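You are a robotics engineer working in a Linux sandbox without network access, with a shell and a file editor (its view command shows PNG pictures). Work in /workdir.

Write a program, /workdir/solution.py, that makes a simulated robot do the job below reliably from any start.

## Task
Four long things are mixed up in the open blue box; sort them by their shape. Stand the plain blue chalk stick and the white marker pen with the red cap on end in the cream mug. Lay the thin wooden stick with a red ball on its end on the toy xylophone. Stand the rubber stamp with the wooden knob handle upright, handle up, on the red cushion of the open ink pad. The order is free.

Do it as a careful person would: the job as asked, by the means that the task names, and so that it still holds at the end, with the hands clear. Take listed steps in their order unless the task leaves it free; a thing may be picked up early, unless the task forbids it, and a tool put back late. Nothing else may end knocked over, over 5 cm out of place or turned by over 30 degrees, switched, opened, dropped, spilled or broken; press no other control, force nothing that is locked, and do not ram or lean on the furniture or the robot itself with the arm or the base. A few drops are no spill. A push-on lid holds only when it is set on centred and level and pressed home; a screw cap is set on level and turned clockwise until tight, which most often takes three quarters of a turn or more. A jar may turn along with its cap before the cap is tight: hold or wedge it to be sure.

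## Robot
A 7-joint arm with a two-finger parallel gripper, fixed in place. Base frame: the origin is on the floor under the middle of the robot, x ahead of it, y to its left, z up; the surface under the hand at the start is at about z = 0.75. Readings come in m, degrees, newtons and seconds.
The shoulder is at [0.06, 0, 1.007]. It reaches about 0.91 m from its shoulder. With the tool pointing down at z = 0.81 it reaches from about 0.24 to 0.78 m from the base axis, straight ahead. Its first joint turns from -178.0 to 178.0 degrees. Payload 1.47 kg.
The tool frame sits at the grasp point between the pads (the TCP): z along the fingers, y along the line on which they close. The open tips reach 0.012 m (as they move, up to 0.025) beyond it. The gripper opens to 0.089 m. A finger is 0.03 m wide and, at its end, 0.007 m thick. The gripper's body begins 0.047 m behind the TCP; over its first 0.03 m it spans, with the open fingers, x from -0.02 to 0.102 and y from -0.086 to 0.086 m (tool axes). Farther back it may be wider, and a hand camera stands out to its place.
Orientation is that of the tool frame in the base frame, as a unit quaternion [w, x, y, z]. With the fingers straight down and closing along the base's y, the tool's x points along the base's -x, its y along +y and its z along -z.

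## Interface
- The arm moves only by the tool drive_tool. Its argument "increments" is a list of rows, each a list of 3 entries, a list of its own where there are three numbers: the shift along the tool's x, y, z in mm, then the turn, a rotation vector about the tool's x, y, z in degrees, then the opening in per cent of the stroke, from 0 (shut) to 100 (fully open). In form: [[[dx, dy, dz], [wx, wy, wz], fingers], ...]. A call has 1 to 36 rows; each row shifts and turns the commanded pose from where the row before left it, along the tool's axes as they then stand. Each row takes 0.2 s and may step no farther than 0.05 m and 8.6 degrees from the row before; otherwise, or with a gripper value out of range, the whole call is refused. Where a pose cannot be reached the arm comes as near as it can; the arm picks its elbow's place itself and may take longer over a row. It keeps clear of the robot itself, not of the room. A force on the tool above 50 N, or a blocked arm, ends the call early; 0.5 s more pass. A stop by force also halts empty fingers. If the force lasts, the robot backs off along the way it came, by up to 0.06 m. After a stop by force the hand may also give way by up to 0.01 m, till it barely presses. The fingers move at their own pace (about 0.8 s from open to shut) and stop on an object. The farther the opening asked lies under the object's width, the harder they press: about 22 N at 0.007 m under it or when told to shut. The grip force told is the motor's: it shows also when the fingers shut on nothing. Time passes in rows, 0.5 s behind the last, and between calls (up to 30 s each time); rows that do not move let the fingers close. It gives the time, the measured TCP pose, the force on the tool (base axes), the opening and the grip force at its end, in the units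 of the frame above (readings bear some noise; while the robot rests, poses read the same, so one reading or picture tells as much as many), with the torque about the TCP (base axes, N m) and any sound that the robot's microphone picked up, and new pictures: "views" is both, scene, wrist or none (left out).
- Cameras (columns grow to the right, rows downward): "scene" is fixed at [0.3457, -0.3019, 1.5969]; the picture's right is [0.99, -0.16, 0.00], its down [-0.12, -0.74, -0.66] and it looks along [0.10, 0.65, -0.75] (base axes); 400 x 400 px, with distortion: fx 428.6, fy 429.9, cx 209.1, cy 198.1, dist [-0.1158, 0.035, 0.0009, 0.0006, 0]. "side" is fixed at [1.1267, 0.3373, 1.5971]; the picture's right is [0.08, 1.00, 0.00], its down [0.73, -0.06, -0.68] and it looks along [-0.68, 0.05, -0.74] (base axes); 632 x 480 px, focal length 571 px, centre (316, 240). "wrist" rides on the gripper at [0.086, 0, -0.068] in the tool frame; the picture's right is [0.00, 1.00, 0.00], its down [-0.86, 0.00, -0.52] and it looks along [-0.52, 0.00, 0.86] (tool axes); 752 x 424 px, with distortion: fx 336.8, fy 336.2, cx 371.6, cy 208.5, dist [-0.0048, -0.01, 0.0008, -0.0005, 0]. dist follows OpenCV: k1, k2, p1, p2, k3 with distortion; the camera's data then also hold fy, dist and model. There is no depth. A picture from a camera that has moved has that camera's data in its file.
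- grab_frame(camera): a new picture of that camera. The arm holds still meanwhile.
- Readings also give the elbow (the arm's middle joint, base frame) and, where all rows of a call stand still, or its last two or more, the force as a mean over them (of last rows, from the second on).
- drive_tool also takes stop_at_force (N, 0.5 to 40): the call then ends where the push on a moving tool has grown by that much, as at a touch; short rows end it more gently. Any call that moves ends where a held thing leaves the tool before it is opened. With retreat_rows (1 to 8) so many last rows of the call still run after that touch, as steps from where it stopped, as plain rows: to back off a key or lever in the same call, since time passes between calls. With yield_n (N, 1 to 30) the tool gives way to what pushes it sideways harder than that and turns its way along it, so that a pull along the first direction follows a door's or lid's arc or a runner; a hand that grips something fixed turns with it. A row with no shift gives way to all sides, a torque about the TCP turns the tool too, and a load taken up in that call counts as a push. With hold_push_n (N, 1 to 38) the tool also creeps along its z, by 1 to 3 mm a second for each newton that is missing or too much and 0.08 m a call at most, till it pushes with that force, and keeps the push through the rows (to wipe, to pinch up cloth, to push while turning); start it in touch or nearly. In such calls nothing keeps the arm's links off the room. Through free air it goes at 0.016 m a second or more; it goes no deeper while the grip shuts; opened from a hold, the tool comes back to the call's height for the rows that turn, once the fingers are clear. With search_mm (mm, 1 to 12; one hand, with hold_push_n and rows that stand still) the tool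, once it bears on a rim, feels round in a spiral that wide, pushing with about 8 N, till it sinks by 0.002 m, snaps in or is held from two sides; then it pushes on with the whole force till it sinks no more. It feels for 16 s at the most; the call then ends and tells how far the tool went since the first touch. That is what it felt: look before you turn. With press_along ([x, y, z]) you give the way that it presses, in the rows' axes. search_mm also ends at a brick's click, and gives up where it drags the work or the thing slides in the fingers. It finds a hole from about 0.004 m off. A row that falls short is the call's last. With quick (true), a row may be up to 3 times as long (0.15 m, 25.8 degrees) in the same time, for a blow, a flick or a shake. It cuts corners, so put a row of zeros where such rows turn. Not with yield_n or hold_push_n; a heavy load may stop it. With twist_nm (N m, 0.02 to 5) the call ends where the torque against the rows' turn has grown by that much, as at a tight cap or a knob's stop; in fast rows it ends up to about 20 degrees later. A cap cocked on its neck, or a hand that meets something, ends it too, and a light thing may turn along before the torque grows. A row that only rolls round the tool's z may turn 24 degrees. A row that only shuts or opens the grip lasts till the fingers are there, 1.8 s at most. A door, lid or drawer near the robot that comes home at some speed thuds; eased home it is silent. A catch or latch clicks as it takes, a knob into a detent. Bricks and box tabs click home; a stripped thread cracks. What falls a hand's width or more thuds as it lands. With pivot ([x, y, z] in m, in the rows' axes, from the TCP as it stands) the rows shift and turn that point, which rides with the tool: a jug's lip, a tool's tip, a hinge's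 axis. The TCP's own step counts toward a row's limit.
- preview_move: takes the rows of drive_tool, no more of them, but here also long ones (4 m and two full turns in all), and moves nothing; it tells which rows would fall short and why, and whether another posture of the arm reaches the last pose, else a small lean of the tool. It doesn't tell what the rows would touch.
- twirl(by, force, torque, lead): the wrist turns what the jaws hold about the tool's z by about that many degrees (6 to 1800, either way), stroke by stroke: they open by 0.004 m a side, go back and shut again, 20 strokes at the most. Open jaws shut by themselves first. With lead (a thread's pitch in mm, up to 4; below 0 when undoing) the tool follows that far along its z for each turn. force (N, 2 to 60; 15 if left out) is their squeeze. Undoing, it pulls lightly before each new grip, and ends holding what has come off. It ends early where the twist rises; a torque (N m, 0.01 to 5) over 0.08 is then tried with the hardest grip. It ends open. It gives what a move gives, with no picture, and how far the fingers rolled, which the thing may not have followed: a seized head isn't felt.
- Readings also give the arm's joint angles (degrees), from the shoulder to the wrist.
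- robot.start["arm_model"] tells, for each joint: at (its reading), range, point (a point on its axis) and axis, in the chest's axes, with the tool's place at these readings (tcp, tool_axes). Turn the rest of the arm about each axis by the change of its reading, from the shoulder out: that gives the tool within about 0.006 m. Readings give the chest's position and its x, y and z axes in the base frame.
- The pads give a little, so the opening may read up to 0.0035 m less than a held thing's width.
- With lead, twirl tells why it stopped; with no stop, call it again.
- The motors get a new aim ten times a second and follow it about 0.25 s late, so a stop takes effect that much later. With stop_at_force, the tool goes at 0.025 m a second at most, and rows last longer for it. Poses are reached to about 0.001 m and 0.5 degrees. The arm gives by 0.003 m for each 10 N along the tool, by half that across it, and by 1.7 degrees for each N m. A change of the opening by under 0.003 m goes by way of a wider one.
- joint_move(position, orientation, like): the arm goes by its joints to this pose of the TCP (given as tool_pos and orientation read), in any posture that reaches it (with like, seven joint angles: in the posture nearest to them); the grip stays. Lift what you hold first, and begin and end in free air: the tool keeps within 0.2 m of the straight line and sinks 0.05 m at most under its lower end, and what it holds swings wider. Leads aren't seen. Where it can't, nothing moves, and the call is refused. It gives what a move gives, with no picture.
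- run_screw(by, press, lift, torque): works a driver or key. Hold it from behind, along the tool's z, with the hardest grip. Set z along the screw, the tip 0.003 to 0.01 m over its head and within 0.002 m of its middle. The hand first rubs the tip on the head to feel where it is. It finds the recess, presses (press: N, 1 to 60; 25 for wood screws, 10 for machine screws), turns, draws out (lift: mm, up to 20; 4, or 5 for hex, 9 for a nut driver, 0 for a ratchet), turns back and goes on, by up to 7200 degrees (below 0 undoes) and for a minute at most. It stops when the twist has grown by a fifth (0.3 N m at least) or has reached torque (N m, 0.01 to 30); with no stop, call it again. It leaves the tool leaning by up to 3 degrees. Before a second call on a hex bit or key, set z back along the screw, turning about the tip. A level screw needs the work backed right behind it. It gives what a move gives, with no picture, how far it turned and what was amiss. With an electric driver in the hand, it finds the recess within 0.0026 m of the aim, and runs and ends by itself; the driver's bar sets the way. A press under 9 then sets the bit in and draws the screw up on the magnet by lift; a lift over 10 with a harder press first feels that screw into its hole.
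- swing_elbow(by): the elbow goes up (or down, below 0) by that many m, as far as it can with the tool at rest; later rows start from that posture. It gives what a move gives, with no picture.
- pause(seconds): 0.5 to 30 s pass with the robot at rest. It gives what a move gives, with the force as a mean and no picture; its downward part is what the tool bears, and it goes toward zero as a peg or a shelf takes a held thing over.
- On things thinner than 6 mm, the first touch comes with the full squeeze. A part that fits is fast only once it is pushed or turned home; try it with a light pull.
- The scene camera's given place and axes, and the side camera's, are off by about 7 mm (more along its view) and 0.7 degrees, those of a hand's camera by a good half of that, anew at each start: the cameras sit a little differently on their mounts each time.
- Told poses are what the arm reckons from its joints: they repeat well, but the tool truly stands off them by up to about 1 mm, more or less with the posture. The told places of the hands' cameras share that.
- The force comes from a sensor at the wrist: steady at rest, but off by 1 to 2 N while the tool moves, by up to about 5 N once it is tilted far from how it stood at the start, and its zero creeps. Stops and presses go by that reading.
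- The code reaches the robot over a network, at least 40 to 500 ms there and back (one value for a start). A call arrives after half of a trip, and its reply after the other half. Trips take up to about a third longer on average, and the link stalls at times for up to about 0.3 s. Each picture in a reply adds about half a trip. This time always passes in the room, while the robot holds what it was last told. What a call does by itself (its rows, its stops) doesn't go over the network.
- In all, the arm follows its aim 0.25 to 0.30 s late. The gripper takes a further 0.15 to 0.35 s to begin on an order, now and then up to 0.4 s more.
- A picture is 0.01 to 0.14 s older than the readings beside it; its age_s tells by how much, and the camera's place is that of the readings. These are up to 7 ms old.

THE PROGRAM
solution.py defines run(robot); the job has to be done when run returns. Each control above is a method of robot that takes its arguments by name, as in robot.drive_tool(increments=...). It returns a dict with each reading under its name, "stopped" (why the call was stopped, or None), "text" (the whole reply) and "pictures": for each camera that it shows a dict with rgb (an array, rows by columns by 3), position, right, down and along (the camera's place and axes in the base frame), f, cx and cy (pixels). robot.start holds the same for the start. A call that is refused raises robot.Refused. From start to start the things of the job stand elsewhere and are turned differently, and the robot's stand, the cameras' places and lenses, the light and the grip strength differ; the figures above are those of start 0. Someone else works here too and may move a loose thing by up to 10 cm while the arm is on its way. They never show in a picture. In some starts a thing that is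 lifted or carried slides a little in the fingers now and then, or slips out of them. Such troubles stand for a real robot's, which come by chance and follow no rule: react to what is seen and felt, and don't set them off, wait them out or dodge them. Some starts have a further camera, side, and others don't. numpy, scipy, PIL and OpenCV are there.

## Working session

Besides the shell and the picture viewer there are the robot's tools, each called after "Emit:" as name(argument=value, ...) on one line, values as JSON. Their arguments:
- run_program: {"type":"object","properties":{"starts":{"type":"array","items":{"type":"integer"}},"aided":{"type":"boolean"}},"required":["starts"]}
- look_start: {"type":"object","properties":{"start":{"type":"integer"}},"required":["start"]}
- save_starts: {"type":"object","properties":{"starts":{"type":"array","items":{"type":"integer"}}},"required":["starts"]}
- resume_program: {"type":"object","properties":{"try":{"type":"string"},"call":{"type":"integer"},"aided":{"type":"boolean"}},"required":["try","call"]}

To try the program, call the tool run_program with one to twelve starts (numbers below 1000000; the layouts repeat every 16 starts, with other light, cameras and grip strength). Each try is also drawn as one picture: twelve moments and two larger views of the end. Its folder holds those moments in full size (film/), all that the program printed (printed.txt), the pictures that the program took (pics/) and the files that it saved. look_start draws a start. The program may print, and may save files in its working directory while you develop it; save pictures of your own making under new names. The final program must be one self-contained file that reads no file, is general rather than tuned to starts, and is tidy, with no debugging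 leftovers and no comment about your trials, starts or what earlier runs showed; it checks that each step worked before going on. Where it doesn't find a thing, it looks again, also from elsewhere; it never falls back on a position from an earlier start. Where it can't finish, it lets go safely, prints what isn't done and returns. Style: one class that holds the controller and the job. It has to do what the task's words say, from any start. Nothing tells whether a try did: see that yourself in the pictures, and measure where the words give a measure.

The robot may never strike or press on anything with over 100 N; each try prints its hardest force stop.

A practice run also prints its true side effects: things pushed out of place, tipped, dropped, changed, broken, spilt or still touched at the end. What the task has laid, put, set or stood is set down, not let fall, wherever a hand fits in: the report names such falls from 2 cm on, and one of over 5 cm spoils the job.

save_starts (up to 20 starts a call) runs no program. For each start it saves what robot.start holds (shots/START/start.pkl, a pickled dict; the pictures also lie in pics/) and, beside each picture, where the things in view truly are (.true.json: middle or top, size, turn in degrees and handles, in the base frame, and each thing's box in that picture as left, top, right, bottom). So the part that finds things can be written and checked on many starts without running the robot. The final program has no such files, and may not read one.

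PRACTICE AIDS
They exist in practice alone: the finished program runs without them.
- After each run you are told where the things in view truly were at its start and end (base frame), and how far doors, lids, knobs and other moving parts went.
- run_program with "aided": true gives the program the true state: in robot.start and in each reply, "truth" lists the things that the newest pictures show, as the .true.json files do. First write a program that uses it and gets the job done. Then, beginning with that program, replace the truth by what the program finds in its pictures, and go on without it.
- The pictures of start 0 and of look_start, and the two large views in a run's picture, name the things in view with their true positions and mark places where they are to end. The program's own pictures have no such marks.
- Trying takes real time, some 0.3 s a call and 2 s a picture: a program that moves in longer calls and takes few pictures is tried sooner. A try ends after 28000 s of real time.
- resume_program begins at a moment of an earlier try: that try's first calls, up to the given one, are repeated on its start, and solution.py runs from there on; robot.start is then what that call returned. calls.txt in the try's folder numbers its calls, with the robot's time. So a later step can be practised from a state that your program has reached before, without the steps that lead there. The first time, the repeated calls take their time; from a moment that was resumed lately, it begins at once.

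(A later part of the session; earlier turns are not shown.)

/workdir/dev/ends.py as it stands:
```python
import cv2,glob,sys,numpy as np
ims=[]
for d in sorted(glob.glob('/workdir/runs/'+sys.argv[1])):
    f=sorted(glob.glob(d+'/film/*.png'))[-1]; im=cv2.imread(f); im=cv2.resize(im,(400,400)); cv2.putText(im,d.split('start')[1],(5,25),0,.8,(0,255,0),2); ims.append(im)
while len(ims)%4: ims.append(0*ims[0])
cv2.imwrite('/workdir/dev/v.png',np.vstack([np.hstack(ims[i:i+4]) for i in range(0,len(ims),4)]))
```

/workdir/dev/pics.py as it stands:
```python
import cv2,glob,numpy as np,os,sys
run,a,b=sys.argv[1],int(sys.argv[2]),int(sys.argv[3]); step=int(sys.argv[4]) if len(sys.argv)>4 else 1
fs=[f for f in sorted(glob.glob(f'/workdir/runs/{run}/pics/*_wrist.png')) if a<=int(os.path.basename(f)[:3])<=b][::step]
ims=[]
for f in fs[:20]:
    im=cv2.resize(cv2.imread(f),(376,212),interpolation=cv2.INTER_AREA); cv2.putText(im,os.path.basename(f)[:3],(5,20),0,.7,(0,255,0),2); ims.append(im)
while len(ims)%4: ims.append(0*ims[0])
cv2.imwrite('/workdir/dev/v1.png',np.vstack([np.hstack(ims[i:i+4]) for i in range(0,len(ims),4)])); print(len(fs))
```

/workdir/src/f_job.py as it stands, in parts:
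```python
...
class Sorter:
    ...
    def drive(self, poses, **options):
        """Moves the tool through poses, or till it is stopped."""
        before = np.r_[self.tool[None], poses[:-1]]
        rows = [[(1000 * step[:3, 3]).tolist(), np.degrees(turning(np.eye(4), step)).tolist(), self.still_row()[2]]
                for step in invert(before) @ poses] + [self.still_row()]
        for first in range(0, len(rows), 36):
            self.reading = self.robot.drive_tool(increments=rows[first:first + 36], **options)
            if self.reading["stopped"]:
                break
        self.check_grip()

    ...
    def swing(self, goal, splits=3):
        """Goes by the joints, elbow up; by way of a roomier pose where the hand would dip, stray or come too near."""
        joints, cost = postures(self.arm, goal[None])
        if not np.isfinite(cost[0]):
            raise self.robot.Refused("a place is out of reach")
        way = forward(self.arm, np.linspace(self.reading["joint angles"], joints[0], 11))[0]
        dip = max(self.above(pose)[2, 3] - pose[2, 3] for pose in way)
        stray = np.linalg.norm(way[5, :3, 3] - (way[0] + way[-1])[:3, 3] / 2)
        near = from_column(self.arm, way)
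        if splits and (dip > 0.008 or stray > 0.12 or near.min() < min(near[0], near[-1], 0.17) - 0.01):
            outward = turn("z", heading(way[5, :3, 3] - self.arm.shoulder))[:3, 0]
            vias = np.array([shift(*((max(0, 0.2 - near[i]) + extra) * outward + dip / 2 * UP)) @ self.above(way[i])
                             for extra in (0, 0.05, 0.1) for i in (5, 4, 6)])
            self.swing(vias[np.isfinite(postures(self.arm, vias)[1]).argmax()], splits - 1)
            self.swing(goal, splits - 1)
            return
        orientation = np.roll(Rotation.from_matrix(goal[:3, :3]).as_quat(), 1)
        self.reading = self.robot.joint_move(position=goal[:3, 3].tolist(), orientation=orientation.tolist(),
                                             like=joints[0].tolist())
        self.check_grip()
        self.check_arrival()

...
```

```bash
cd /workdir/dev; cp ../solution.py old/solution_v7.py; python3 ends.py '042_*'; python3 pics.py 042_start8001 225 270 1; ls ../runs/042_start8001/pics | grep wrist.png | cut -c1-3 | tr '\n' ' '; cat ../src/e_plan.py
```

```text
14
000 002 005 008 010 013 015 019 021 024 027 029 032 035 039 041 046 049 052 057 060 062 065 070 072 075 078 091 093 096 098 102 104 109 111 114 117 123 126 128 130 132 135 138 141 145 149 151 155 160 162 164 167 169 171 175 177 181 185 187 190 196 198 200 202 205 207 210 213 217 219 221 225 230 233 235 237 240 243 247 250 254 256 261 263 266 273 275 277 279 283 285 287 289 292 294 

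# ---------------------------------------------------------------- planning
# The hand comes to everything straight from above, so a height map tells what is in its way.

CELL = 0.001
MARGINS = (2, 3, 5, 8, 12)                 # in cells
PENALTIES = (np.inf, 1.0, 0.6, 0.3, 0.1)   # for coming within each margin
FINGER_GAP = 0.0018                        # between the fingertips and what a thing lies on
LINE_OF_SIGHT = np.linspace((0.075, 0, -0.05), (0.04, 0, -0.02), 20)   # from the camera toward the fingers
COST_LIMITS = (7, 12, 16, 22, 30)          # what a plan may cost before the next set of stages is tried
BOX_LEEWAY = 0.045                         # how far the box may be moved
LIFT = 0.135                               # how far the hand rises to carry a thing over the others
RELEASE_GAP = 0.007                        # how much wider than a thing the fingers open to let go


def make_world(arm, poses, bodies, clutter):
    """What the planner knows: height maps of the known bodies, one for each margin, and of all else."""
    points = np.concatenate(bodies)[:, :2]
    corner = points.min(0) - 0.3
    heights = np.full(((points.max(0) + 0.3 - corner) / CELL).astype(int), TABLE, np.float32)
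    grid = np.dstack(np.meshgrid(MAP_CELLS, MAP_CELLS, indexing="ij"))
    clutter, bare = clutter.copy(), clutter <= TABLE
    for body in bodies:
        cells = np.round((body[:, :2] - corner) / CELL).astype(np.int32)
        cv2.fillConvexPoly(heights, cv2.convexHull(cells[:, ::-1].copy()), float(body[:, 2].max()))
        near = over(body, grid, 0.015)
        clutter[near], bare[near] = TABLE, False
    layers = []
    for margin, step in zip(MARGINS, np.diff(MARGINS, prepend=0)):
        disc = np.hypot(*np.mgrid[-step:step + 1, -step:step + 1]) < step + 0.3
        heights = cv2.dilate(heights, disc.astype(np.uint8))
        # Tall things are also kept away from upward; low surfaces are there to be touched.
        layers.append(np.where(heights > TABLE + 0.06, heights + margin * CELL, heights - 0.003))
    return SimpleNamespace(arm=arm, poses=poses, corner=corner, layers=layers, clutter=clutter - 0.003,
                           bare=bare)


def look_up(heights, corner, cell, places):
    rows, columns = (np.clip(((places[:, i] - corner[i]) / cell + 0.5).astype(int), 0, heights.shape[i] - 1)
                     for i in (0, 1))
    return heights[rows, columns]


def crowding(world, poses, points):
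    """For each pose, the cost of the points it carries coming near to anything."""
    places = carry(poses, points)
    low = places[..., 2] < TABLE + 0.15
    rows, places = np.nonzero(low)[0], places[low]
    sunk = look_up(world.clutter, (MAP_CELLS[0],) * 2, 0.01, places) - places[:, 2]
    cost = 4 * np.sqrt(np.bincount(rows, np.maximum(sunk, 0), len(poses)))   # unknown things may be lower
    for penalty, layer in zip(PENALTIES[::-1], world.layers[::-1]):
        near = look_up(layer, world.corner, CELL, places) > places[:, 2]
        rows, places = rows[near], places[near]
        cost[np.unique(rows)] += penalty
    return cost


def leaning(world, tools):
    """The cost of the tool's lean alone; inf where the arm is plainly too short."""
    lean = np.degrees(np.arccos(np.clip(-tools[..., 2, 2], -1, 1)))
    reach = np.linalg.norm(tools[..., :3, 3] - 0.25 * tools[..., :3, 2] - world.arm.shoulder, axis=-1)
    cost = (lean / 70) ** 2 + (lean / 58) ** 6 + (3 * tools[..., 2, 1]) ** 4
    return np.where((lean < 68) & (reach < 0.73), cost, np.inf)


def tool_cost(world, tools, openings):
    """The cost of the hand's nearness to things and of the arm's posture, at and above these poses."""
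    cost = np.zeros(len(tools))
    for opening in np.unique(openings):
        for stride in (15, 1):   # a few of the hand's points already rule out most poses
            some = (openings == opening) & np.isfinite(cost)
            cost[some] = crowding(world, tools[some], hand_skin(round(opening, 3))[::stride])
    for rise in (0.0, LIFT):
        some = np.isfinite(cost)
        if some.any():
            cost[some] += postures(world.arm, shift(z=rise) @ tools[some])[1] / 2
    return cost


def grips(item, upright):
    """Where a thing may be pinched: place along it, depth behind the fingertips, direction about it, width, cost."""
    if item is CHALK:
        # Lying, it is too heavy to be held level by its end.
        places = (0.011, 0.02, 0.027, 0.048, 0.069, 0.076, 0.085) if upright else (0.028, 0.038, 0.048, 0.058, 0.068)
        return [(place, 0.013, angle, width, extra + ((place - 0.048) / (0.026 if upright else 0.012)) ** 2)
                for place in places for angle, width, extra in ((0, 0.02, 0.0), (90, 0.031, 0.3))]
    if item is STAMP:
        by_knob = [(0.062, depth, angle, 0.032, cost) for angle in range(0, 180, 15)
                   for depth, cost in ((0.026, 0.0), (0.019, 0.3), (0.013, 0.8))]
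        return by_knob if upright else by_knob + [(0.013, 0.015, 0, 0.062, 1.0), (0.013, 0.015, 90, 0.032, 1.0)]
    if item is MARKER:
        return [(place, 0.013, 90, 0.018, 20 * abs(place - 0.07))
                for place in (0.017, 0.027, 0.045, 0.07, 0.095, 0.108, 0.118)]
    return [(place, 0.013, 90, 0.008, 30 * abs(place - 0.108)) for place in (0.03, 0.06, 0.085, 0.108, 0.13)]


def pinches(point, closing, depth, width, floor):
    """Tool poses that pinch at a point with the fingertips above a floor, with their openings and costs."""
    z = (closing[2] * closing - UP) / np.sqrt(1 - closing[2] ** 2)
    grip = shift(*point)
    grip[:3, :3] = np.c_[np.cross(closing, z), closing, z]
    tools = grip @ turn("y", np.arange(-56, 57, 8.0)) @ shift(z=depth - fingertip(width))
    pads = carry(tools, cuboid((-FINGER_HALF, FINGER_HALF), (0,), (fingertip(width),)))
    for spare, cost in ((0.024, 0.0), (0.012, 0.8)):
        tips = carry(tools, np.concatenate(finger_bodies(width + spare) + finger_bodies(width)))
        rise = np.maximum(0, floor - tips[..., 2].min(1))
        for tool, bite in zip(shift(z=rise) @ tools, point[2] - rise - pads[..., 2].min(1)):
            if bite > 0.002:
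                yield tool, width + spare, cost + np.exp(1 - bite / 0.002)


def grasps(world, item, pose):
    """Ways to take a thing: tool poses, the thing's poses in the tool frame, widths, openings and costs."""
    floor = carry(pose, item.points)[:, 2].min() + FINGER_GAP
    upright = abs(pose[2, 2]) > 0.8
    choices = grips(item, upright)
    if not upright and abs(pose[2, 2]) > 0.1 and item is not STAMP:   # held shallowly, it can be laid flat again
        choices += [(place, 0.005, angle, width, cost + 1) for place, _, angle, width, cost in choices]
    entries = []
    for roll in (0,) if upright or item is STAMP else (0, 12, -12):   # it rolls flush with slanted fingers
        rolled = pose @ turn("z", roll)
        for place, depth, angle, width, cost in choices:
            closing = (rolled @ turn("z", angle))[:3, 0]
            entries += [(tool, invert(tool) @ rolled, width, opening, cost + extra + abs(closing[2]) / 0.2)
                        for side in (1, -1) if abs(closing[2]) < 0.6 for tool, opening, extra
                        in pinches(pose[:3, 3] + place * pose[:3, 2], side * closing, depth, width, floor)]
    tools, held, widths, openings, costs = (np.array(column) for column in zip(*entries))
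    costs += np.where(carry(held, item.points)[..., 2].min(1) > -0.04, leaning(world, tools), np.inf)
    if item is MARKER:   # seen end on, it could swing in the fingers unnoticed
        sight = carry(held, item.middle[None])[:, 0] - LINE_OF_SIGHT[0]
        costs += 4.0 * (np.abs((sight * held[:, :3, 2]).sum(1)) > 0.87 * np.linalg.norm(sight, axis=1))
    some = np.isfinite(costs)
    costs[some] += (tool_cost(world, tools[some], openings[some])
                    + np.minimum(0.7, crowding(world, tools[some], LINE_OF_SIGHT)))
    some = np.isfinite(costs)
    return SimpleNamespace(tools=tools[some], held=held[some], widths=widths[some], openings=openings[some],
                           costs=costs[some])


def end_over_end(item):
    return shift(z=item.length) @ turn("x", 180)


def with_crowding(world, item, entries):
    """The poses and costs of (pose, cost) entries, with the cost of the thing coming near to others."""
    poses, costs = (np.array(column) for column in zip(*entries))
    return poses, costs + crowding(world, poses, skin(item.bodies, 0.005))


def goals(world, item):
    """The poses in which a thing is where it belongs, with a cost for each."""
    home = HOMES[item.name]
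    surface = world.poses[home.name] @ shift(z=surface_height(home))
    if item is STAMP:
        entries = [(surface @ turn("z", half + off), (off / 18) ** 2)
                   for half in (0, 180) for off in (0, 8, -8, 16, -16)]
    elif item is MALLET:
        along = [(off, item.length / 2, (off / 10) ** 2) for off in (0, 8, -8, 16, -16)]
        across = [(off, 0.105, 4.0) for off in (70, 90, 110)]
        entries = [(surface @ shift(-0.006) @ turn("z", half + off) @ shift(-middle) @ item.rests[0] @ turn("z", roll),
                    cost + (roll / 20) ** 2)
                   for half in (0, 180) for off, middle, cost in along + across for roll in (0, 12, -12, 24, -24)]
    elif item is CHALK:   # off the middle, to leave room for the marker
        entries = [(surface @ turn("z", angle) @ shift(side) @ end, 0.0) for angle in range(0, 360, 20)
                   for side in (0.006, -0.006) for end in (np.eye(4), end_over_end(item))]
    else:
        x, y = (grid.ravel() for grid in np.meshgrid(*[np.arange(-0.026, 0.027, 0.002)] * 2))
        spots = surface @ shift(x, y)
        blocked = look_up(world.layers[0], world.corner, CELL, spots[:, :3, 3]) > surface[2, 3] + 0.003
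        room = np.hypot(x[:, None] - x[blocked], y[:, None] - y[blocked]).min(1)
        spot = spots[np.minimum(room, 0.034 - np.hypot(x, y)).argmax()]
        entries = [(spot @ turn("z", angle) @ end, extra) for angle in range(0, 360, 15)
                   for end, extra in ((np.eye(4), 0.0), (end_over_end(item), 1.0 * (item is MARKER)))]
    return with_crowding(world, item, entries)


def stages(world, item):
    """Sets of poses in which a thing could be set down to be taken anew, with their costs.

    The first are in the box, the others on the roomiest patches of bare table within easy reach."""
    rests = [shift(*-carry(rest, item.middle[None])[0, :2]) @ rest
             for rest in (item.rests[:1] if item is MARKER else item.rests)]
    floor = world.poses[BOX.name] @ shift(z=surface_height(BOX))
    yield with_crowding(world, item, [(floor @ shift(x) @ turn("z", angle) @ rest, 1.0)
                                      for x in (0.05, -0.05) for angle in (0, 180) for rest in rests])
    grid = np.dstack(np.meshgrid(MAP_CELLS, MAP_CELLS, indexing="ij"))
    room = 0.01 * cv2.distanceTransform(world.bare.astype(np.uint8), cv2.DIST_L2, 5)
    ease = np.minimum(room, 0.14) - 0.2 * np.abs(np.linalg.norm(grid - world.arm.shoulder[:2], axis=2) - 0.45)
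    for first in (0, 22, 11):
        spot = grid[np.unravel_index(ease.argmax(), ease.shape)]
        ease[np.linalg.norm(grid - spot, axis=2) < 0.1] -= 0.05
        yield with_crowding(world, item, [(shift(*spot, TABLE) @ turn("z", angle) @ rest, 1.0)
                                          for angle in range(first, 360, 45) for rest in rests])


def best_move(world, holds, poses, costs):
    """The cheapest way to bring a thing to one of some poses: (cost, which hold, which pose)."""
    tools = poses @ invert(holds.held)[:, None]
    bounds = holds.costs[:, None] + costs + leaning(world, tools)
    order = np.argsort(bounds, axis=None)[:min(np.isfinite(bounds).sum(), 6000)]
    best = np.inf, None, None
    for first in range(0, len(order), 300):
        rows, columns = np.unravel_index(order[first:first + 300], bounds.shape)
        if bounds[rows[0], columns[0]] > best[0] - 0.3:
            break
        total = bounds[rows, columns] + tool_cost(world, tools[rows, columns], holds.widths[rows] + RELEASE_GAP)
        if total.min() < best[0]:
            best = total.min(), rows[total.argmin()], columns[total.argmin()]
    return best


def plan(world, item, holds):
    """The best of some holds, the pose to bring the thing to with it, and whether that is its goal; or None.

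    Where no hold will do for the goal, the thing goes to a stage on the way there."""
    poses, costs = goals(world, item)
    count, detours = len(poses), stages(world, item)
    for limit in COST_LIMITS if len(holds.costs) else ():
        if limit > COST_LIMITS[0]:
            stops, stop_costs = next(detours)
            onward = [cost + best_move(world, grasps(world, item, stop), poses, costs)[0]
                      if np.isfinite(cost) else np.inf for stop, cost in zip(stops, stop_costs)]
            poses, costs = np.r_[poses, stops], np.r_[costs, onward]
        cost, row, column = best_move(world, holds, poses, costs)
        if cost < limit:
            return row, poses[column], column < count
    return None


def touches(world, item, pose, course):
    """Tool poses with the tips of the shut fingers on a thing, how far each is off it across its course, and costs."""
    points = carry(pose, skin(item.bodies, 0.004))
    yaws = (75, 90, 105) if item.rolls else (0, 45, 75, 90, 105, 135)
    tilts = np.array([turn("z", half + yaw) @ turn("y", pitch) @ turn("x", 180 + roll) @ shift(z=-fingertip(0.0))
                      for half in (0, 180) for yaw in yaws for pitch in (0, 8, -8) for roll in (0, 20, -20)])
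    entries = []
    for place in np.linspace(0.011, item.length - 0.011, 7):
        spot = pose[:3, 3] + place * pose[:3, 2]
        spot[2] = points[around(spot, 0.018)(points[:, :2]), 2].max()
        entries += [(tool, off, (off / 0.015) ** 2 + 10 * abs(place - item.middle[2]))
                    for off in np.linspace(-0.012, 0.012, 13 if item.rolls else 5)
                    for tool in shift(*spot) @ course @ shift(y=off) @ tilts]
    tools, offs, costs = (np.array(column) for column in zip(*entries))
    costs += 4 * leaning(world, tools) + tool_cost(world, tools, np.zeros(len(tools)))
    some = np.isfinite(costs)
    return tools[some], offs[some], costs[some]


def drag_stroke(world, item, pose, box_shift, random):
    """The tool poses between which the tips of the shut fingers draw a thing out into the open, or None.

    A round thing is rolled, and follows the fingers only half of their way. Where an end runs into
    something, the thing is touched far from there, so that it turns. Unless it rolls freely it may
    take the box along, which has already moved by box_shift."""
    course = turn("z", heading(pose[:3, 2 if abs(pose[2, 2]) < 0.8 else 1]))
    tools, offs, costs = touches(world, item, pose, course)
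    room = CELL * cv2.distanceTransform((world.layers[0] < TABLE + 0.06).astype(np.uint8), cv2.DIST_L2, 5)
    core = carry(pose, skin(item.bodies, 0.005) * (0.7, 0.7, 1))
    in_box = over(carry(world.poses[BOX.name], BOX.bodies[0]), pose[:3, 3])
    overlooked = 0.025 * in_box   # what else lies in the box may be nudged aside
    slides = (0, 0.015, -0.015, 0.03, -0.03)
    best = np.inf, None
    for along, across in product((0,) if item.rolls and in_box else slides,
                                 np.arange(-20, 21, 4) / 1000 if item.rolls else slides):
        way, rolled = course[:3, :2] @ (along, across), across * item.rolls
        stroke = way + rolled * course[:3, 1]
        passed = np.r_[core + way / 2, core + way]
        stuck = passed[look_up(world.layers[0], world.corner, CELL, passed) > passed[:, 2] + overlooked]
        lever = np.linalg.norm((tools[:, None, :3, 3] + way - stuck[::5])[..., :2], axis=2).min(1, initial=1.0)
        some = np.nonzero((np.abs(offs + 1.2 * rolled) < 0.013) & (lever > 0.08))[0]
        shoves = in_box and (len(stuck) or not item.rolls) and np.linalg.norm(box_shift + stroke) > BOX_LEEWAY
        if shoves or not way.any() or not len(some):
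            continue
        some = some[np.argsort(costs[some])[:200]]
        openness = np.minimum(look_up(room, world.corner, CELL, core + way), 0.08).mean()
        prospect = grasps(world, item, shift(*way) @ pose).costs.min(initial=5.0) - 150 * openness
        total = prospect + random.uniform(0, 1) + costs[some] + sum(
            tool_cost(world, shift(*share * stroke) @ tools[some], 0.0 * some) / 2 for share in (0.5, 1))
        if total.min() < best[0]:
            start = tools[some[total.argmin()]]
            best = total.min(), (start, shift(*stroke) @ start)
    return best[1]
```

View /workdir/dev/v.png

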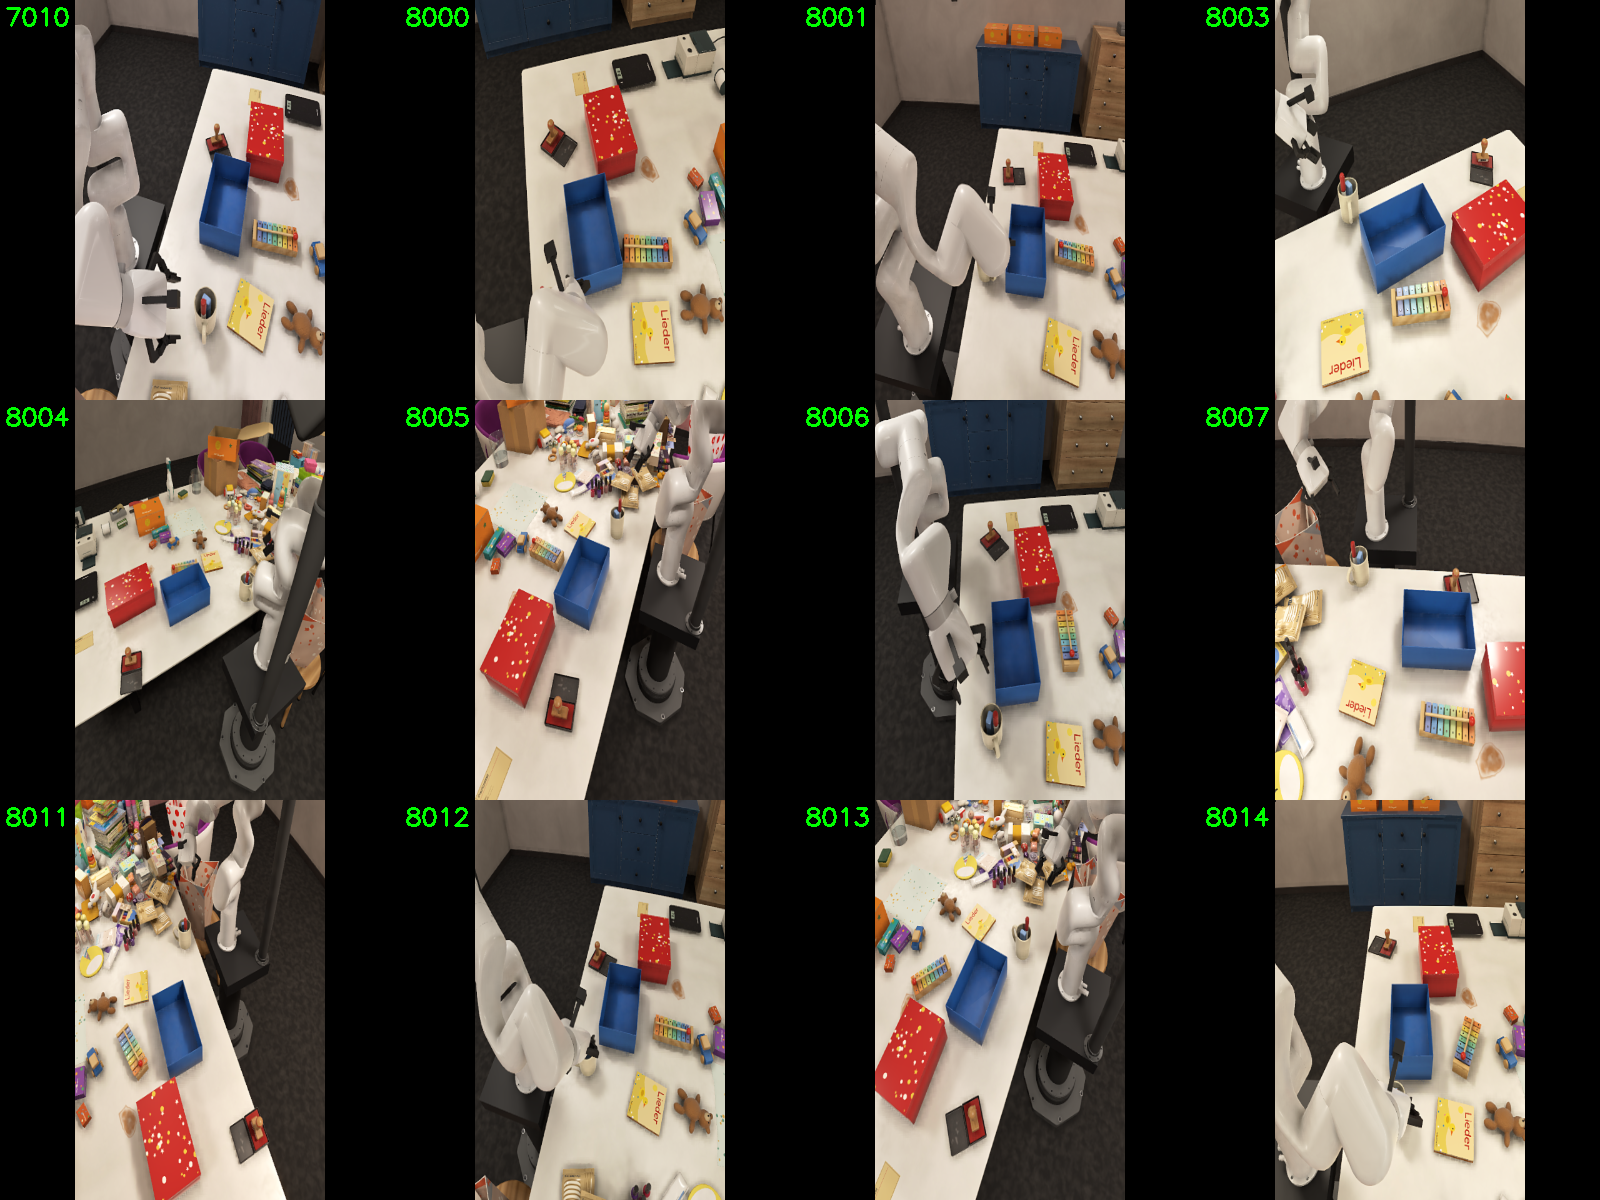

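View /workdir/dev/v1.png

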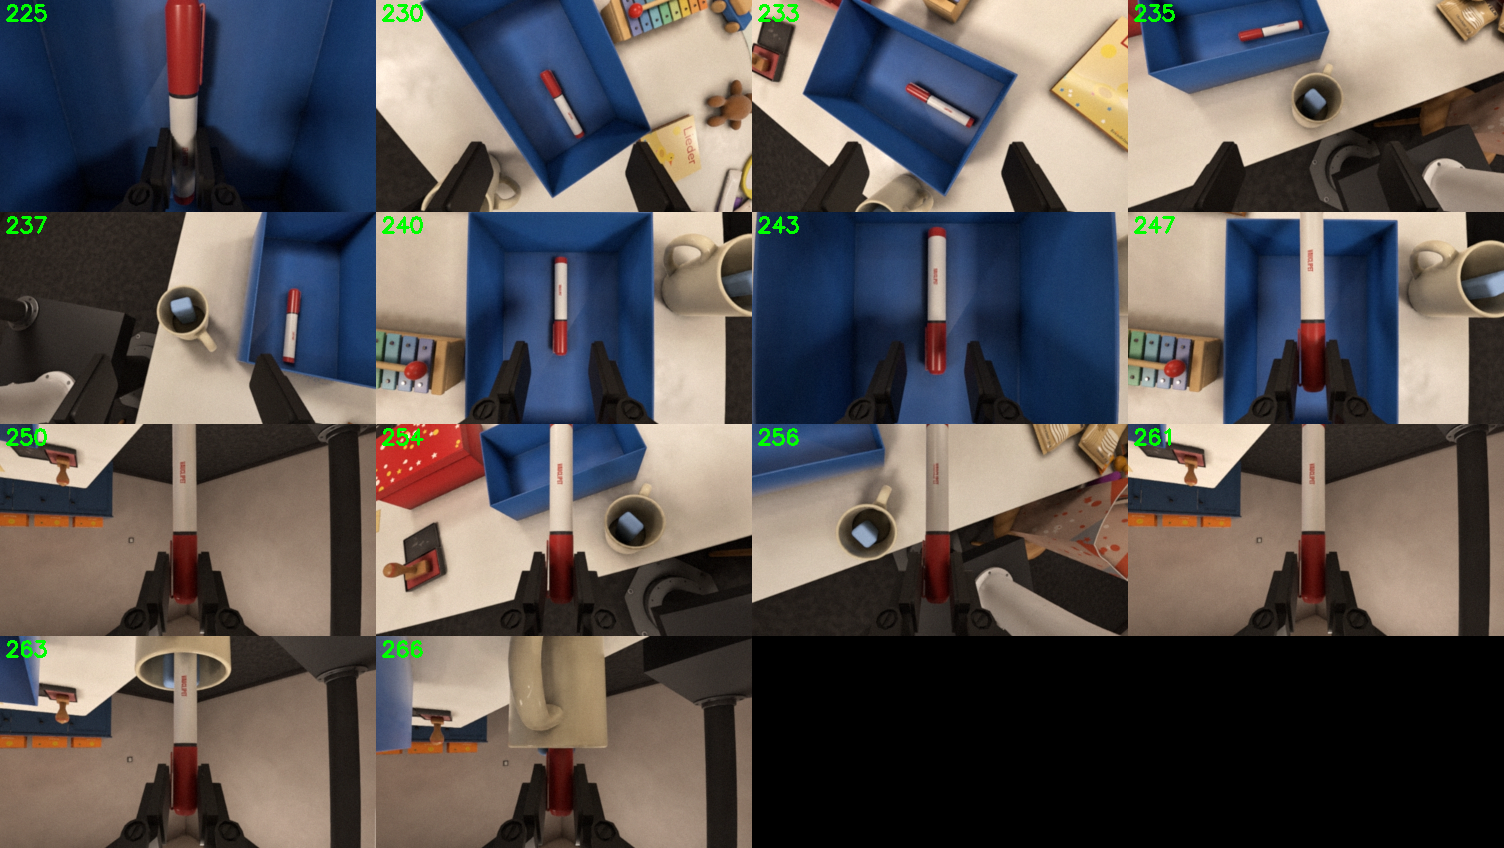

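```bash
cd /workdir/dev; python3 pics.py 042_start8001 135 200 1; cp v1.png v2.png;  python3 pics.py 042_start8001 200 226 1; python3 - <<'EOF'
import cv2,numpy as np
cv2.imwrite('v1.png',np.vstack([cv2.imread('v2.png'),cv2.imread('v1.png')]))
EOF
```

```text
22
10
```

View /workdir/dev/v1.png

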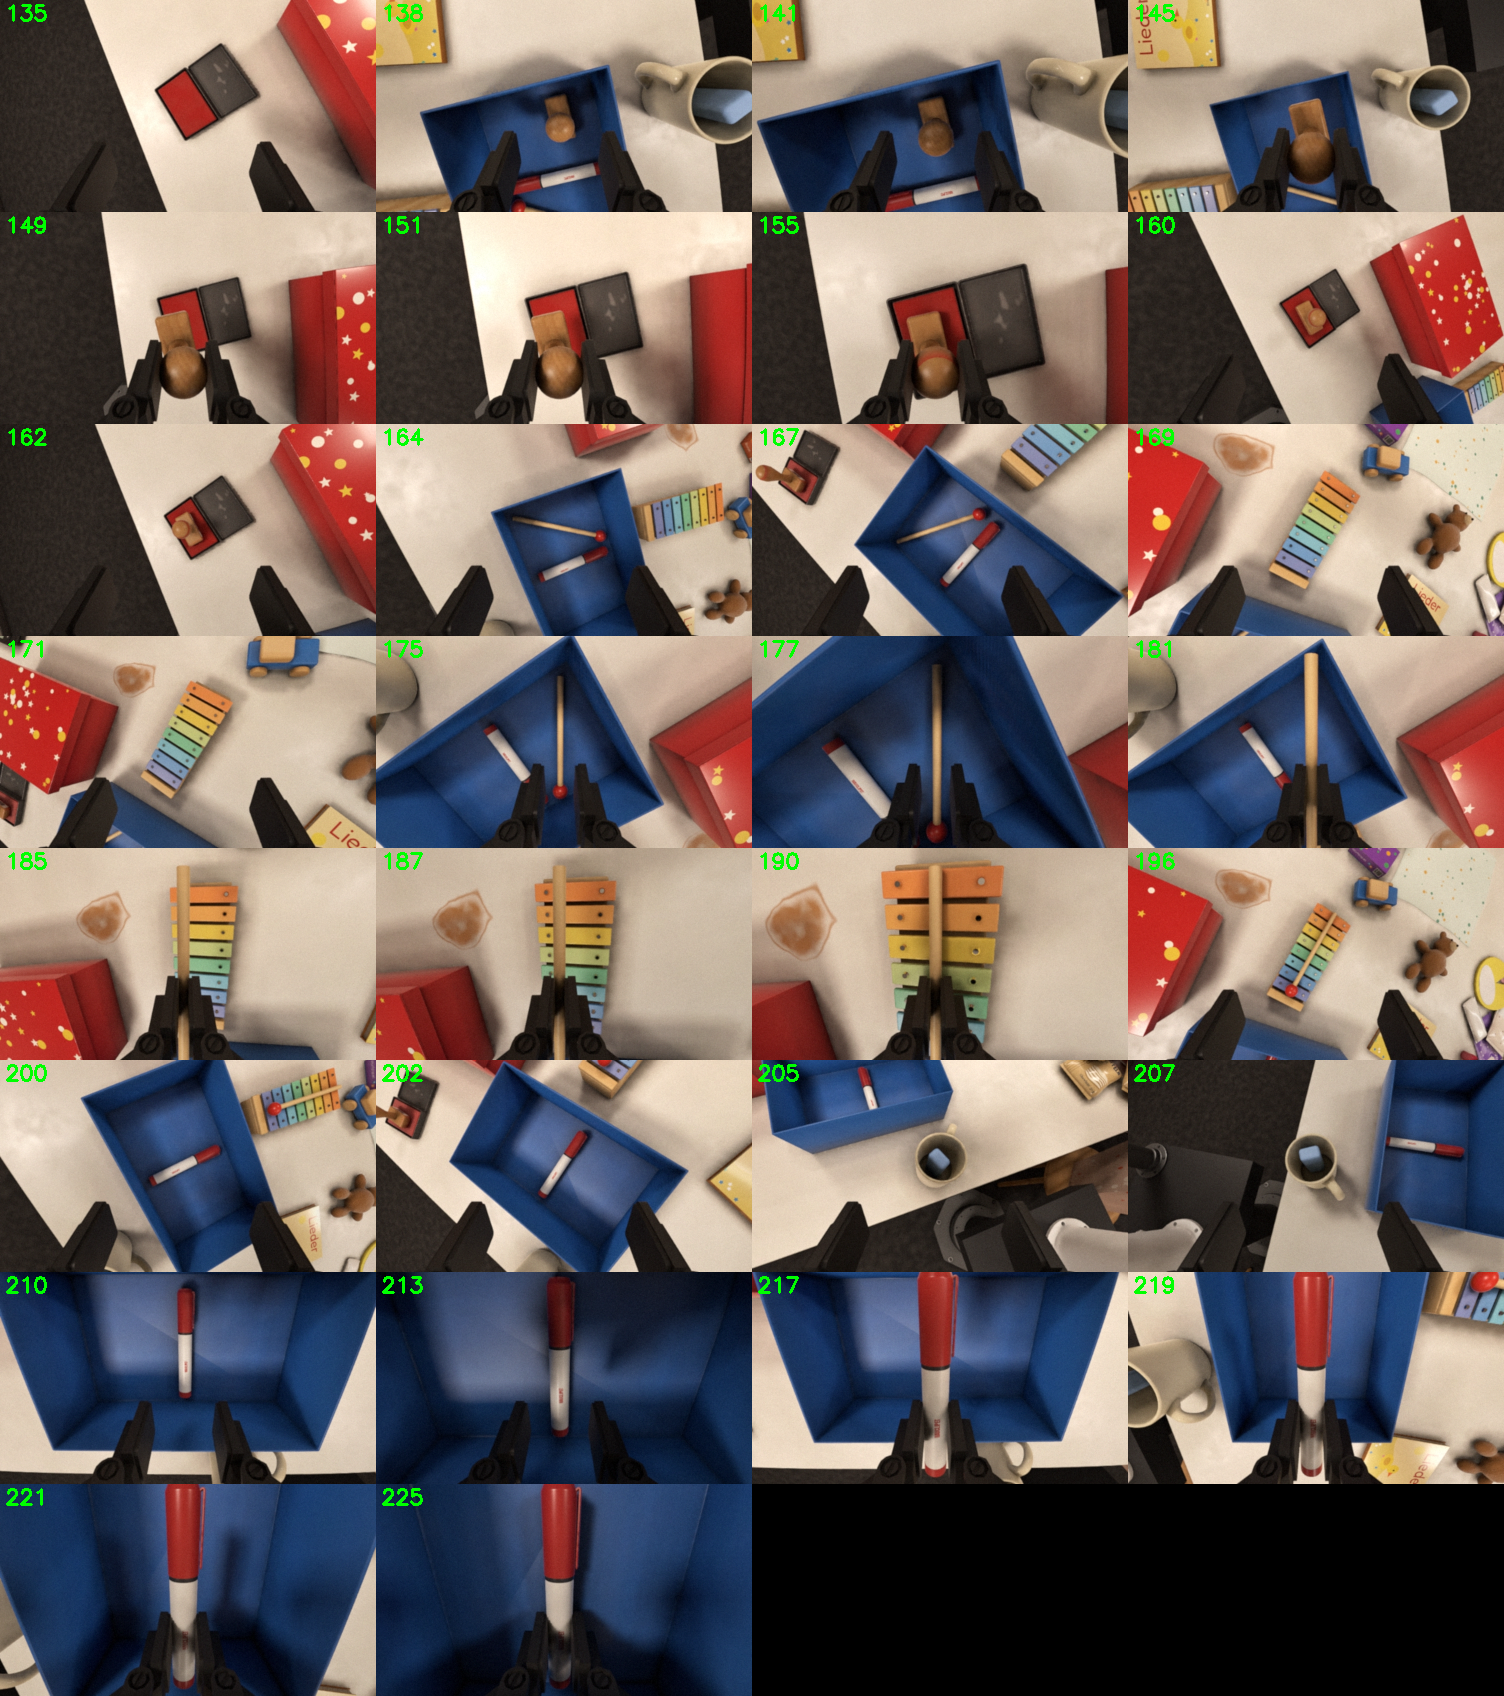

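```bash
cd /workdir/dev; python3 pics.py 042_start8001 39 126 1; cp v1.png v2.png; python3 pics.py 042_start8001 104 128 1;  python3 - <<'EOF'
import cv2,numpy as np
cv2.imwrite('v1.png',np.vstack([cv2.imread('v2.png'),cv2.imread('v1.png')]))
EOF
sed -n 28,105p ../runs/042_start8001/calls.txt | tr '\n' ';' | sed 's/drive_tool/d/g; s/joint_move/J/g'; cat ../src/d_arm.py
```

```text
25
8
28 74.5 s J;29 75.3 s d;30 77.7 s d;31 78.5 s d;32 81.6 s d;33 83.5 s d;34 86.5 s d;35 87.4 s d;36 89.9 s J;37 90.8 s d;38 95.3 s d;39 96.2 s d;40 99.5 s d;41 102.0 s d;42 105.0 s J;43 105.9 s d;44 107.8 s J;45 108.7 s d;46 111.7 s J;47 112.6 s d;48 117.1 s d;49 117.9 s d;50 121.2 s d;51 123.7 s d;52 126.7 s J;53 127.6 s d;54 129.6 s J;55 130.4 s d;56 133.3 s J;57 134.2 s d;58 138.7 s d;59 139.6 s d;60 142.7 s d;61 145.1 s d;62 146.8 s J;63 154.6 s d;64 157.6 s d;65 159.2 s d;66 160.7 s d;67 162.9 s d;68 164.6 s J;69 165.5 s d;70 167.8 s J;71 168.6 s d;72 175.7 s J;73 176.6 s d;74 182.1 s J;75 182.9 s d;76 186.3 s d;77 189.9 s J;78 190.8 s d;79 193.1 s d;80 193.9 s d;81 197.1 s d;82 198.9 s d;83 202.0 s d;84 202.8 s d;85 205.2 s J;86 206.1 s d;87 210.5 s d;88 211.4 s d;89 214.8 s d;90 220.7 s d;91 221.5 s d;92 223.6 s d;93 225.5 s d;94 227.6 s d;95 230.3 s J;96 231.2 s d;97 236.7 s J;98 237.6 s d;99 241.3 s J;100 242.2 s d;101 243.9 s J;102 244.7 s d;103 248.8 s J;104 249.7 s d;105 251.9 s J;

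# ------------------------------------------------------------ arm and hand

STROKE = 0.0889
FINGER_HALF = 0.015
MAST = (-0.107, 0.16)   # the upright pole on the robot's stand


def fingertip(opening):
    """How far the fingertips reach beyond the TCP; they swing on parallel links."""
    return np.sqrt(0.055 ** 2 - (0.0355 - (STROKE - opening) / 2) ** 2) - 0.0299


def taper(near, far):
    """The corners of a body between two rectangles, each given as (z, x range, y range)."""
    return np.concatenate([cuboid(x, y, (z,)) for z, x, y in (near, far)])


def finger_bodies(opening):
    tip, inner, across = fingertip(opening), opening / 2, (-FINGER_HALF, FINGER_HALF)
    blade = taper((tip, across, (inner, inner + 0.007)), (tip - 0.036, across, (inner, inner + 0.010)))
    root = taper((tip - 0.036, across, (inner, inner + 0.014)),
                 (tip - 0.066, across, (inner + 0.004, inner + 0.036)))
    return [body * [1, side, 1] for body in (blade, root) for side in (1, -1)]


def hand_bodies(opening):
    """The gripper without its fingers: knuckles, body, side block, camera, bracket and wrist."""
    wide = 0.058 + 0.028 * opening / STROKE
    return [taper((fingertip(opening) - 0.06, (-0.01, 0.01), (-wide, wide)), (-0.085, (-0.01, 0.01), (-wide, wide))),
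            taper((-0.047, (-0.02, 0.02), (-0.053, 0.053)), (-0.077, (-0.023, 0.023), (-0.053, 0.053))),
            taper((-0.077, (-0.023, 0.023), (-0.053, 0.053)), (-0.15, (-0.04, 0.04), (-0.05, 0.05))),
            taper((-0.085, (-0.05, -0.02), (-0.02, 0.02)), (-0.135, (-0.052, -0.02), (-0.02, 0.02))),
            taper((-0.052, (0.07, 0.104), (-0.023, 0.023)), (-0.092, (0.07, 0.112), (-0.023, 0.023))),
            taper((-0.075, (0.07, 0.1), (-0.012, 0.012)), (-0.145, (0.02, 0.05), (-0.012, 0.012))),
            taper((-0.15, (-0.042, 0.042), (-0.042, 0.042)), (-0.27, (-0.048, 0.048), (-0.048, 0.048)))]


@lru_cache
def hand_skin(opening):
    """Points on the fingers, in the gap between them and, with some room to spare, on the rest of the hand.

    Along the edges they lie so close that no thin wall passes between them."""
    gap = cuboid((-FINGER_HALF, FINGER_HALF), (-opening / 2, opening / 2), (fingertip(opening),) * 2)
    roomy = [body + 0.003 * np.sign(body - body.mean(0)) for body in hand_bodies(opening)]
    edges = [np.linspace(body[i], body[i | bit], int(np.linalg.norm(body[i] - body[i | bit]) / 0.005) + 2)
             for body in [gap] + finger_bodies(opening) + roomy for i in range(8) for bit in (1, 2, 4) if not i & bit]
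    return np.concatenate(edges + [skin(roomy, 0.014)])


def make_arm(model, chest):
    """The arm's joints in the base frame, from the robot's own model of them."""
    tool = shift(*(chest + model["tcp"]))
    tool[:3, :3] = Rotation.from_matrix(np.transpose(model["tool_axes"])).as_matrix()
    axes = np.array(model["axis"])
    axes /= np.linalg.norm(axes, axis=1, keepdims=True)
    points = chest + model["point"]
    spins = np.zeros((7, 4, 4))   # how space moves as each joint turns
    spins[:, :3, :3], spins[:, :3, 3] = np.cross(np.eye(3), axes[:, None]), np.cross(points, axes)
    limits = np.array(model["range"], float)
    limits[1, 0] = -46.0          # the elbow is kept from leaning far back
    return SimpleNamespace(at=np.array(model["at"]), limits=limits, axes=axes,
                           points=points, spins=spins, tool=tool, shoulder=points[1])


def forward(arm, joints):
    """For postures (n x 7): the tool poses, and each joint's axis and a point on it."""
    pose = np.tile(np.eye(4), (len(joints), 1, 1))
    axes, points = np.zeros((2, len(joints), 7, 3))
    for i, (axis, point, spin) in enumerate(zip(arm.axes, arm.points, arm.spins)):
        axes[:, i], points[:, i] = pose[:, :3, :3] @ axis, pose[:, :3, :3] @ point + pose[:, :3, 3]
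        angle = np.radians(joints[:, i] - arm.at[i])[:, None, None]
        pose = pose @ (np.eye(4) + np.sin(angle) * spin + (1 - np.cos(angle)) * (spin @ spin))
    return pose @ arm.tool, axes, points


def from_column(arm, tools):
    """How near the hand comes to the axis of the robot's column."""
    hand = carry(tools, np.array([[0, 0.04, -0.03], [0, -0.04, -0.03], [0.08, 0, -0.07], [0, 0, -0.25]]))
    return np.linalg.norm((hand - arm.shoulder)[..., :2], axis=-1).min(-1)


def postures(arm, tools):
    """Elbow-up joint angles for tool poses, and how awkward each is (inf: out of reach)."""
    wrist = tools[:, :3, 3] - 0.25 * tools[:, :3, 2] - arm.shoulder
    bearing = heading(wrist)
    joints = np.tile([0.0, 0, 0, 105, 0, 70, 0], (len(tools), 1))
    joints[:, 0] = bearing
    joints[:, 1] = np.interp(np.hypot(wrist[:, 0], wrist[:, 1]), (0.2, 0.75), (-30, 50))
    joints[:, 6] = wrap(bearing - heading(tools[:, :3, 1]) - 90)
    ease = np.array([1, 1, 0.15, 1, 0.6, 1, 1])
    for _ in range(25):
        poses, axes, points = forward(arm, joints)
        error = np.c_[tools[:, :3, 3] - poses[:, :3, 3],
                      0.15 * np.cross(poses[:, :3, :3], tools[:, :3, :3], axis=1).sum(2)]
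        slopes = np.concatenate([np.cross(axes, poses[:, None, :3, 3] - points), 0.3 * axes], axis=2)
        weighted = slopes * ease[:, None]
        step = (weighted @ np.linalg.solve(np.swapaxes(slopes, 1, 2) @ weighted + 5e-4 * np.eye(6),
                                           error[..., None]))[..., 0]
        joints += np.degrees(step / np.maximum(1, np.abs(step).max(1, keepdims=True) / 0.4))
    joints = wrap(joints)
    room = np.minimum(joints - arm.limits[:, 0], arm.limits[:, 1] - joints).min(1)
    near = from_column(arm, tools)
    stretch = np.linalg.norm(points[:, 4] - arm.shoulder, axis=1)
    cost = (np.exp((12 - room) / 8) + np.exp((0.18 - near) / 0.025) + np.exp((stretch - 0.635) / 0.01)
            + (joints[:, 2] / 60) ** 2 + (joints[:, 4] / 110) ** 2 + (joints[:, 6] / 250) ** 2
            + np.exp(-(joints[:, 5] / 15) ** 2) * (joints[:, 4] / 30) ** 2)
    flipped = np.einsum("nij,nij->n", poses[:, :3, :3], tools[:, :3, :3]) < 2.9
    cramped = (room < 6) | (near < 0.14) | (np.linalg.norm(points[:, 2, :2] - MAST, axis=1) < 0.1)
    cost[(np.linalg.norm(error, axis=1) > 0.001) | flipped | cramped] = np.inf
    return joints, cost


def between(start, end, stride):
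    """Poses along the straight way from one pose to another, without the first."""
    distance, angle = apart(start, end)
    count = int(max(distance / stride, angle / 4)) + 1
    shares = np.arange(1, count + 1)[:, None] / count
    poses = shift(*(start[:3, 3] + shares * (end[:3, 3] - start[:3, 3])).T)
    poses[:, :3, :3] = start[:3, :3] @ Rotation.from_rotvec(shares * turning(start, end)).as_matrix()
    return poses
```

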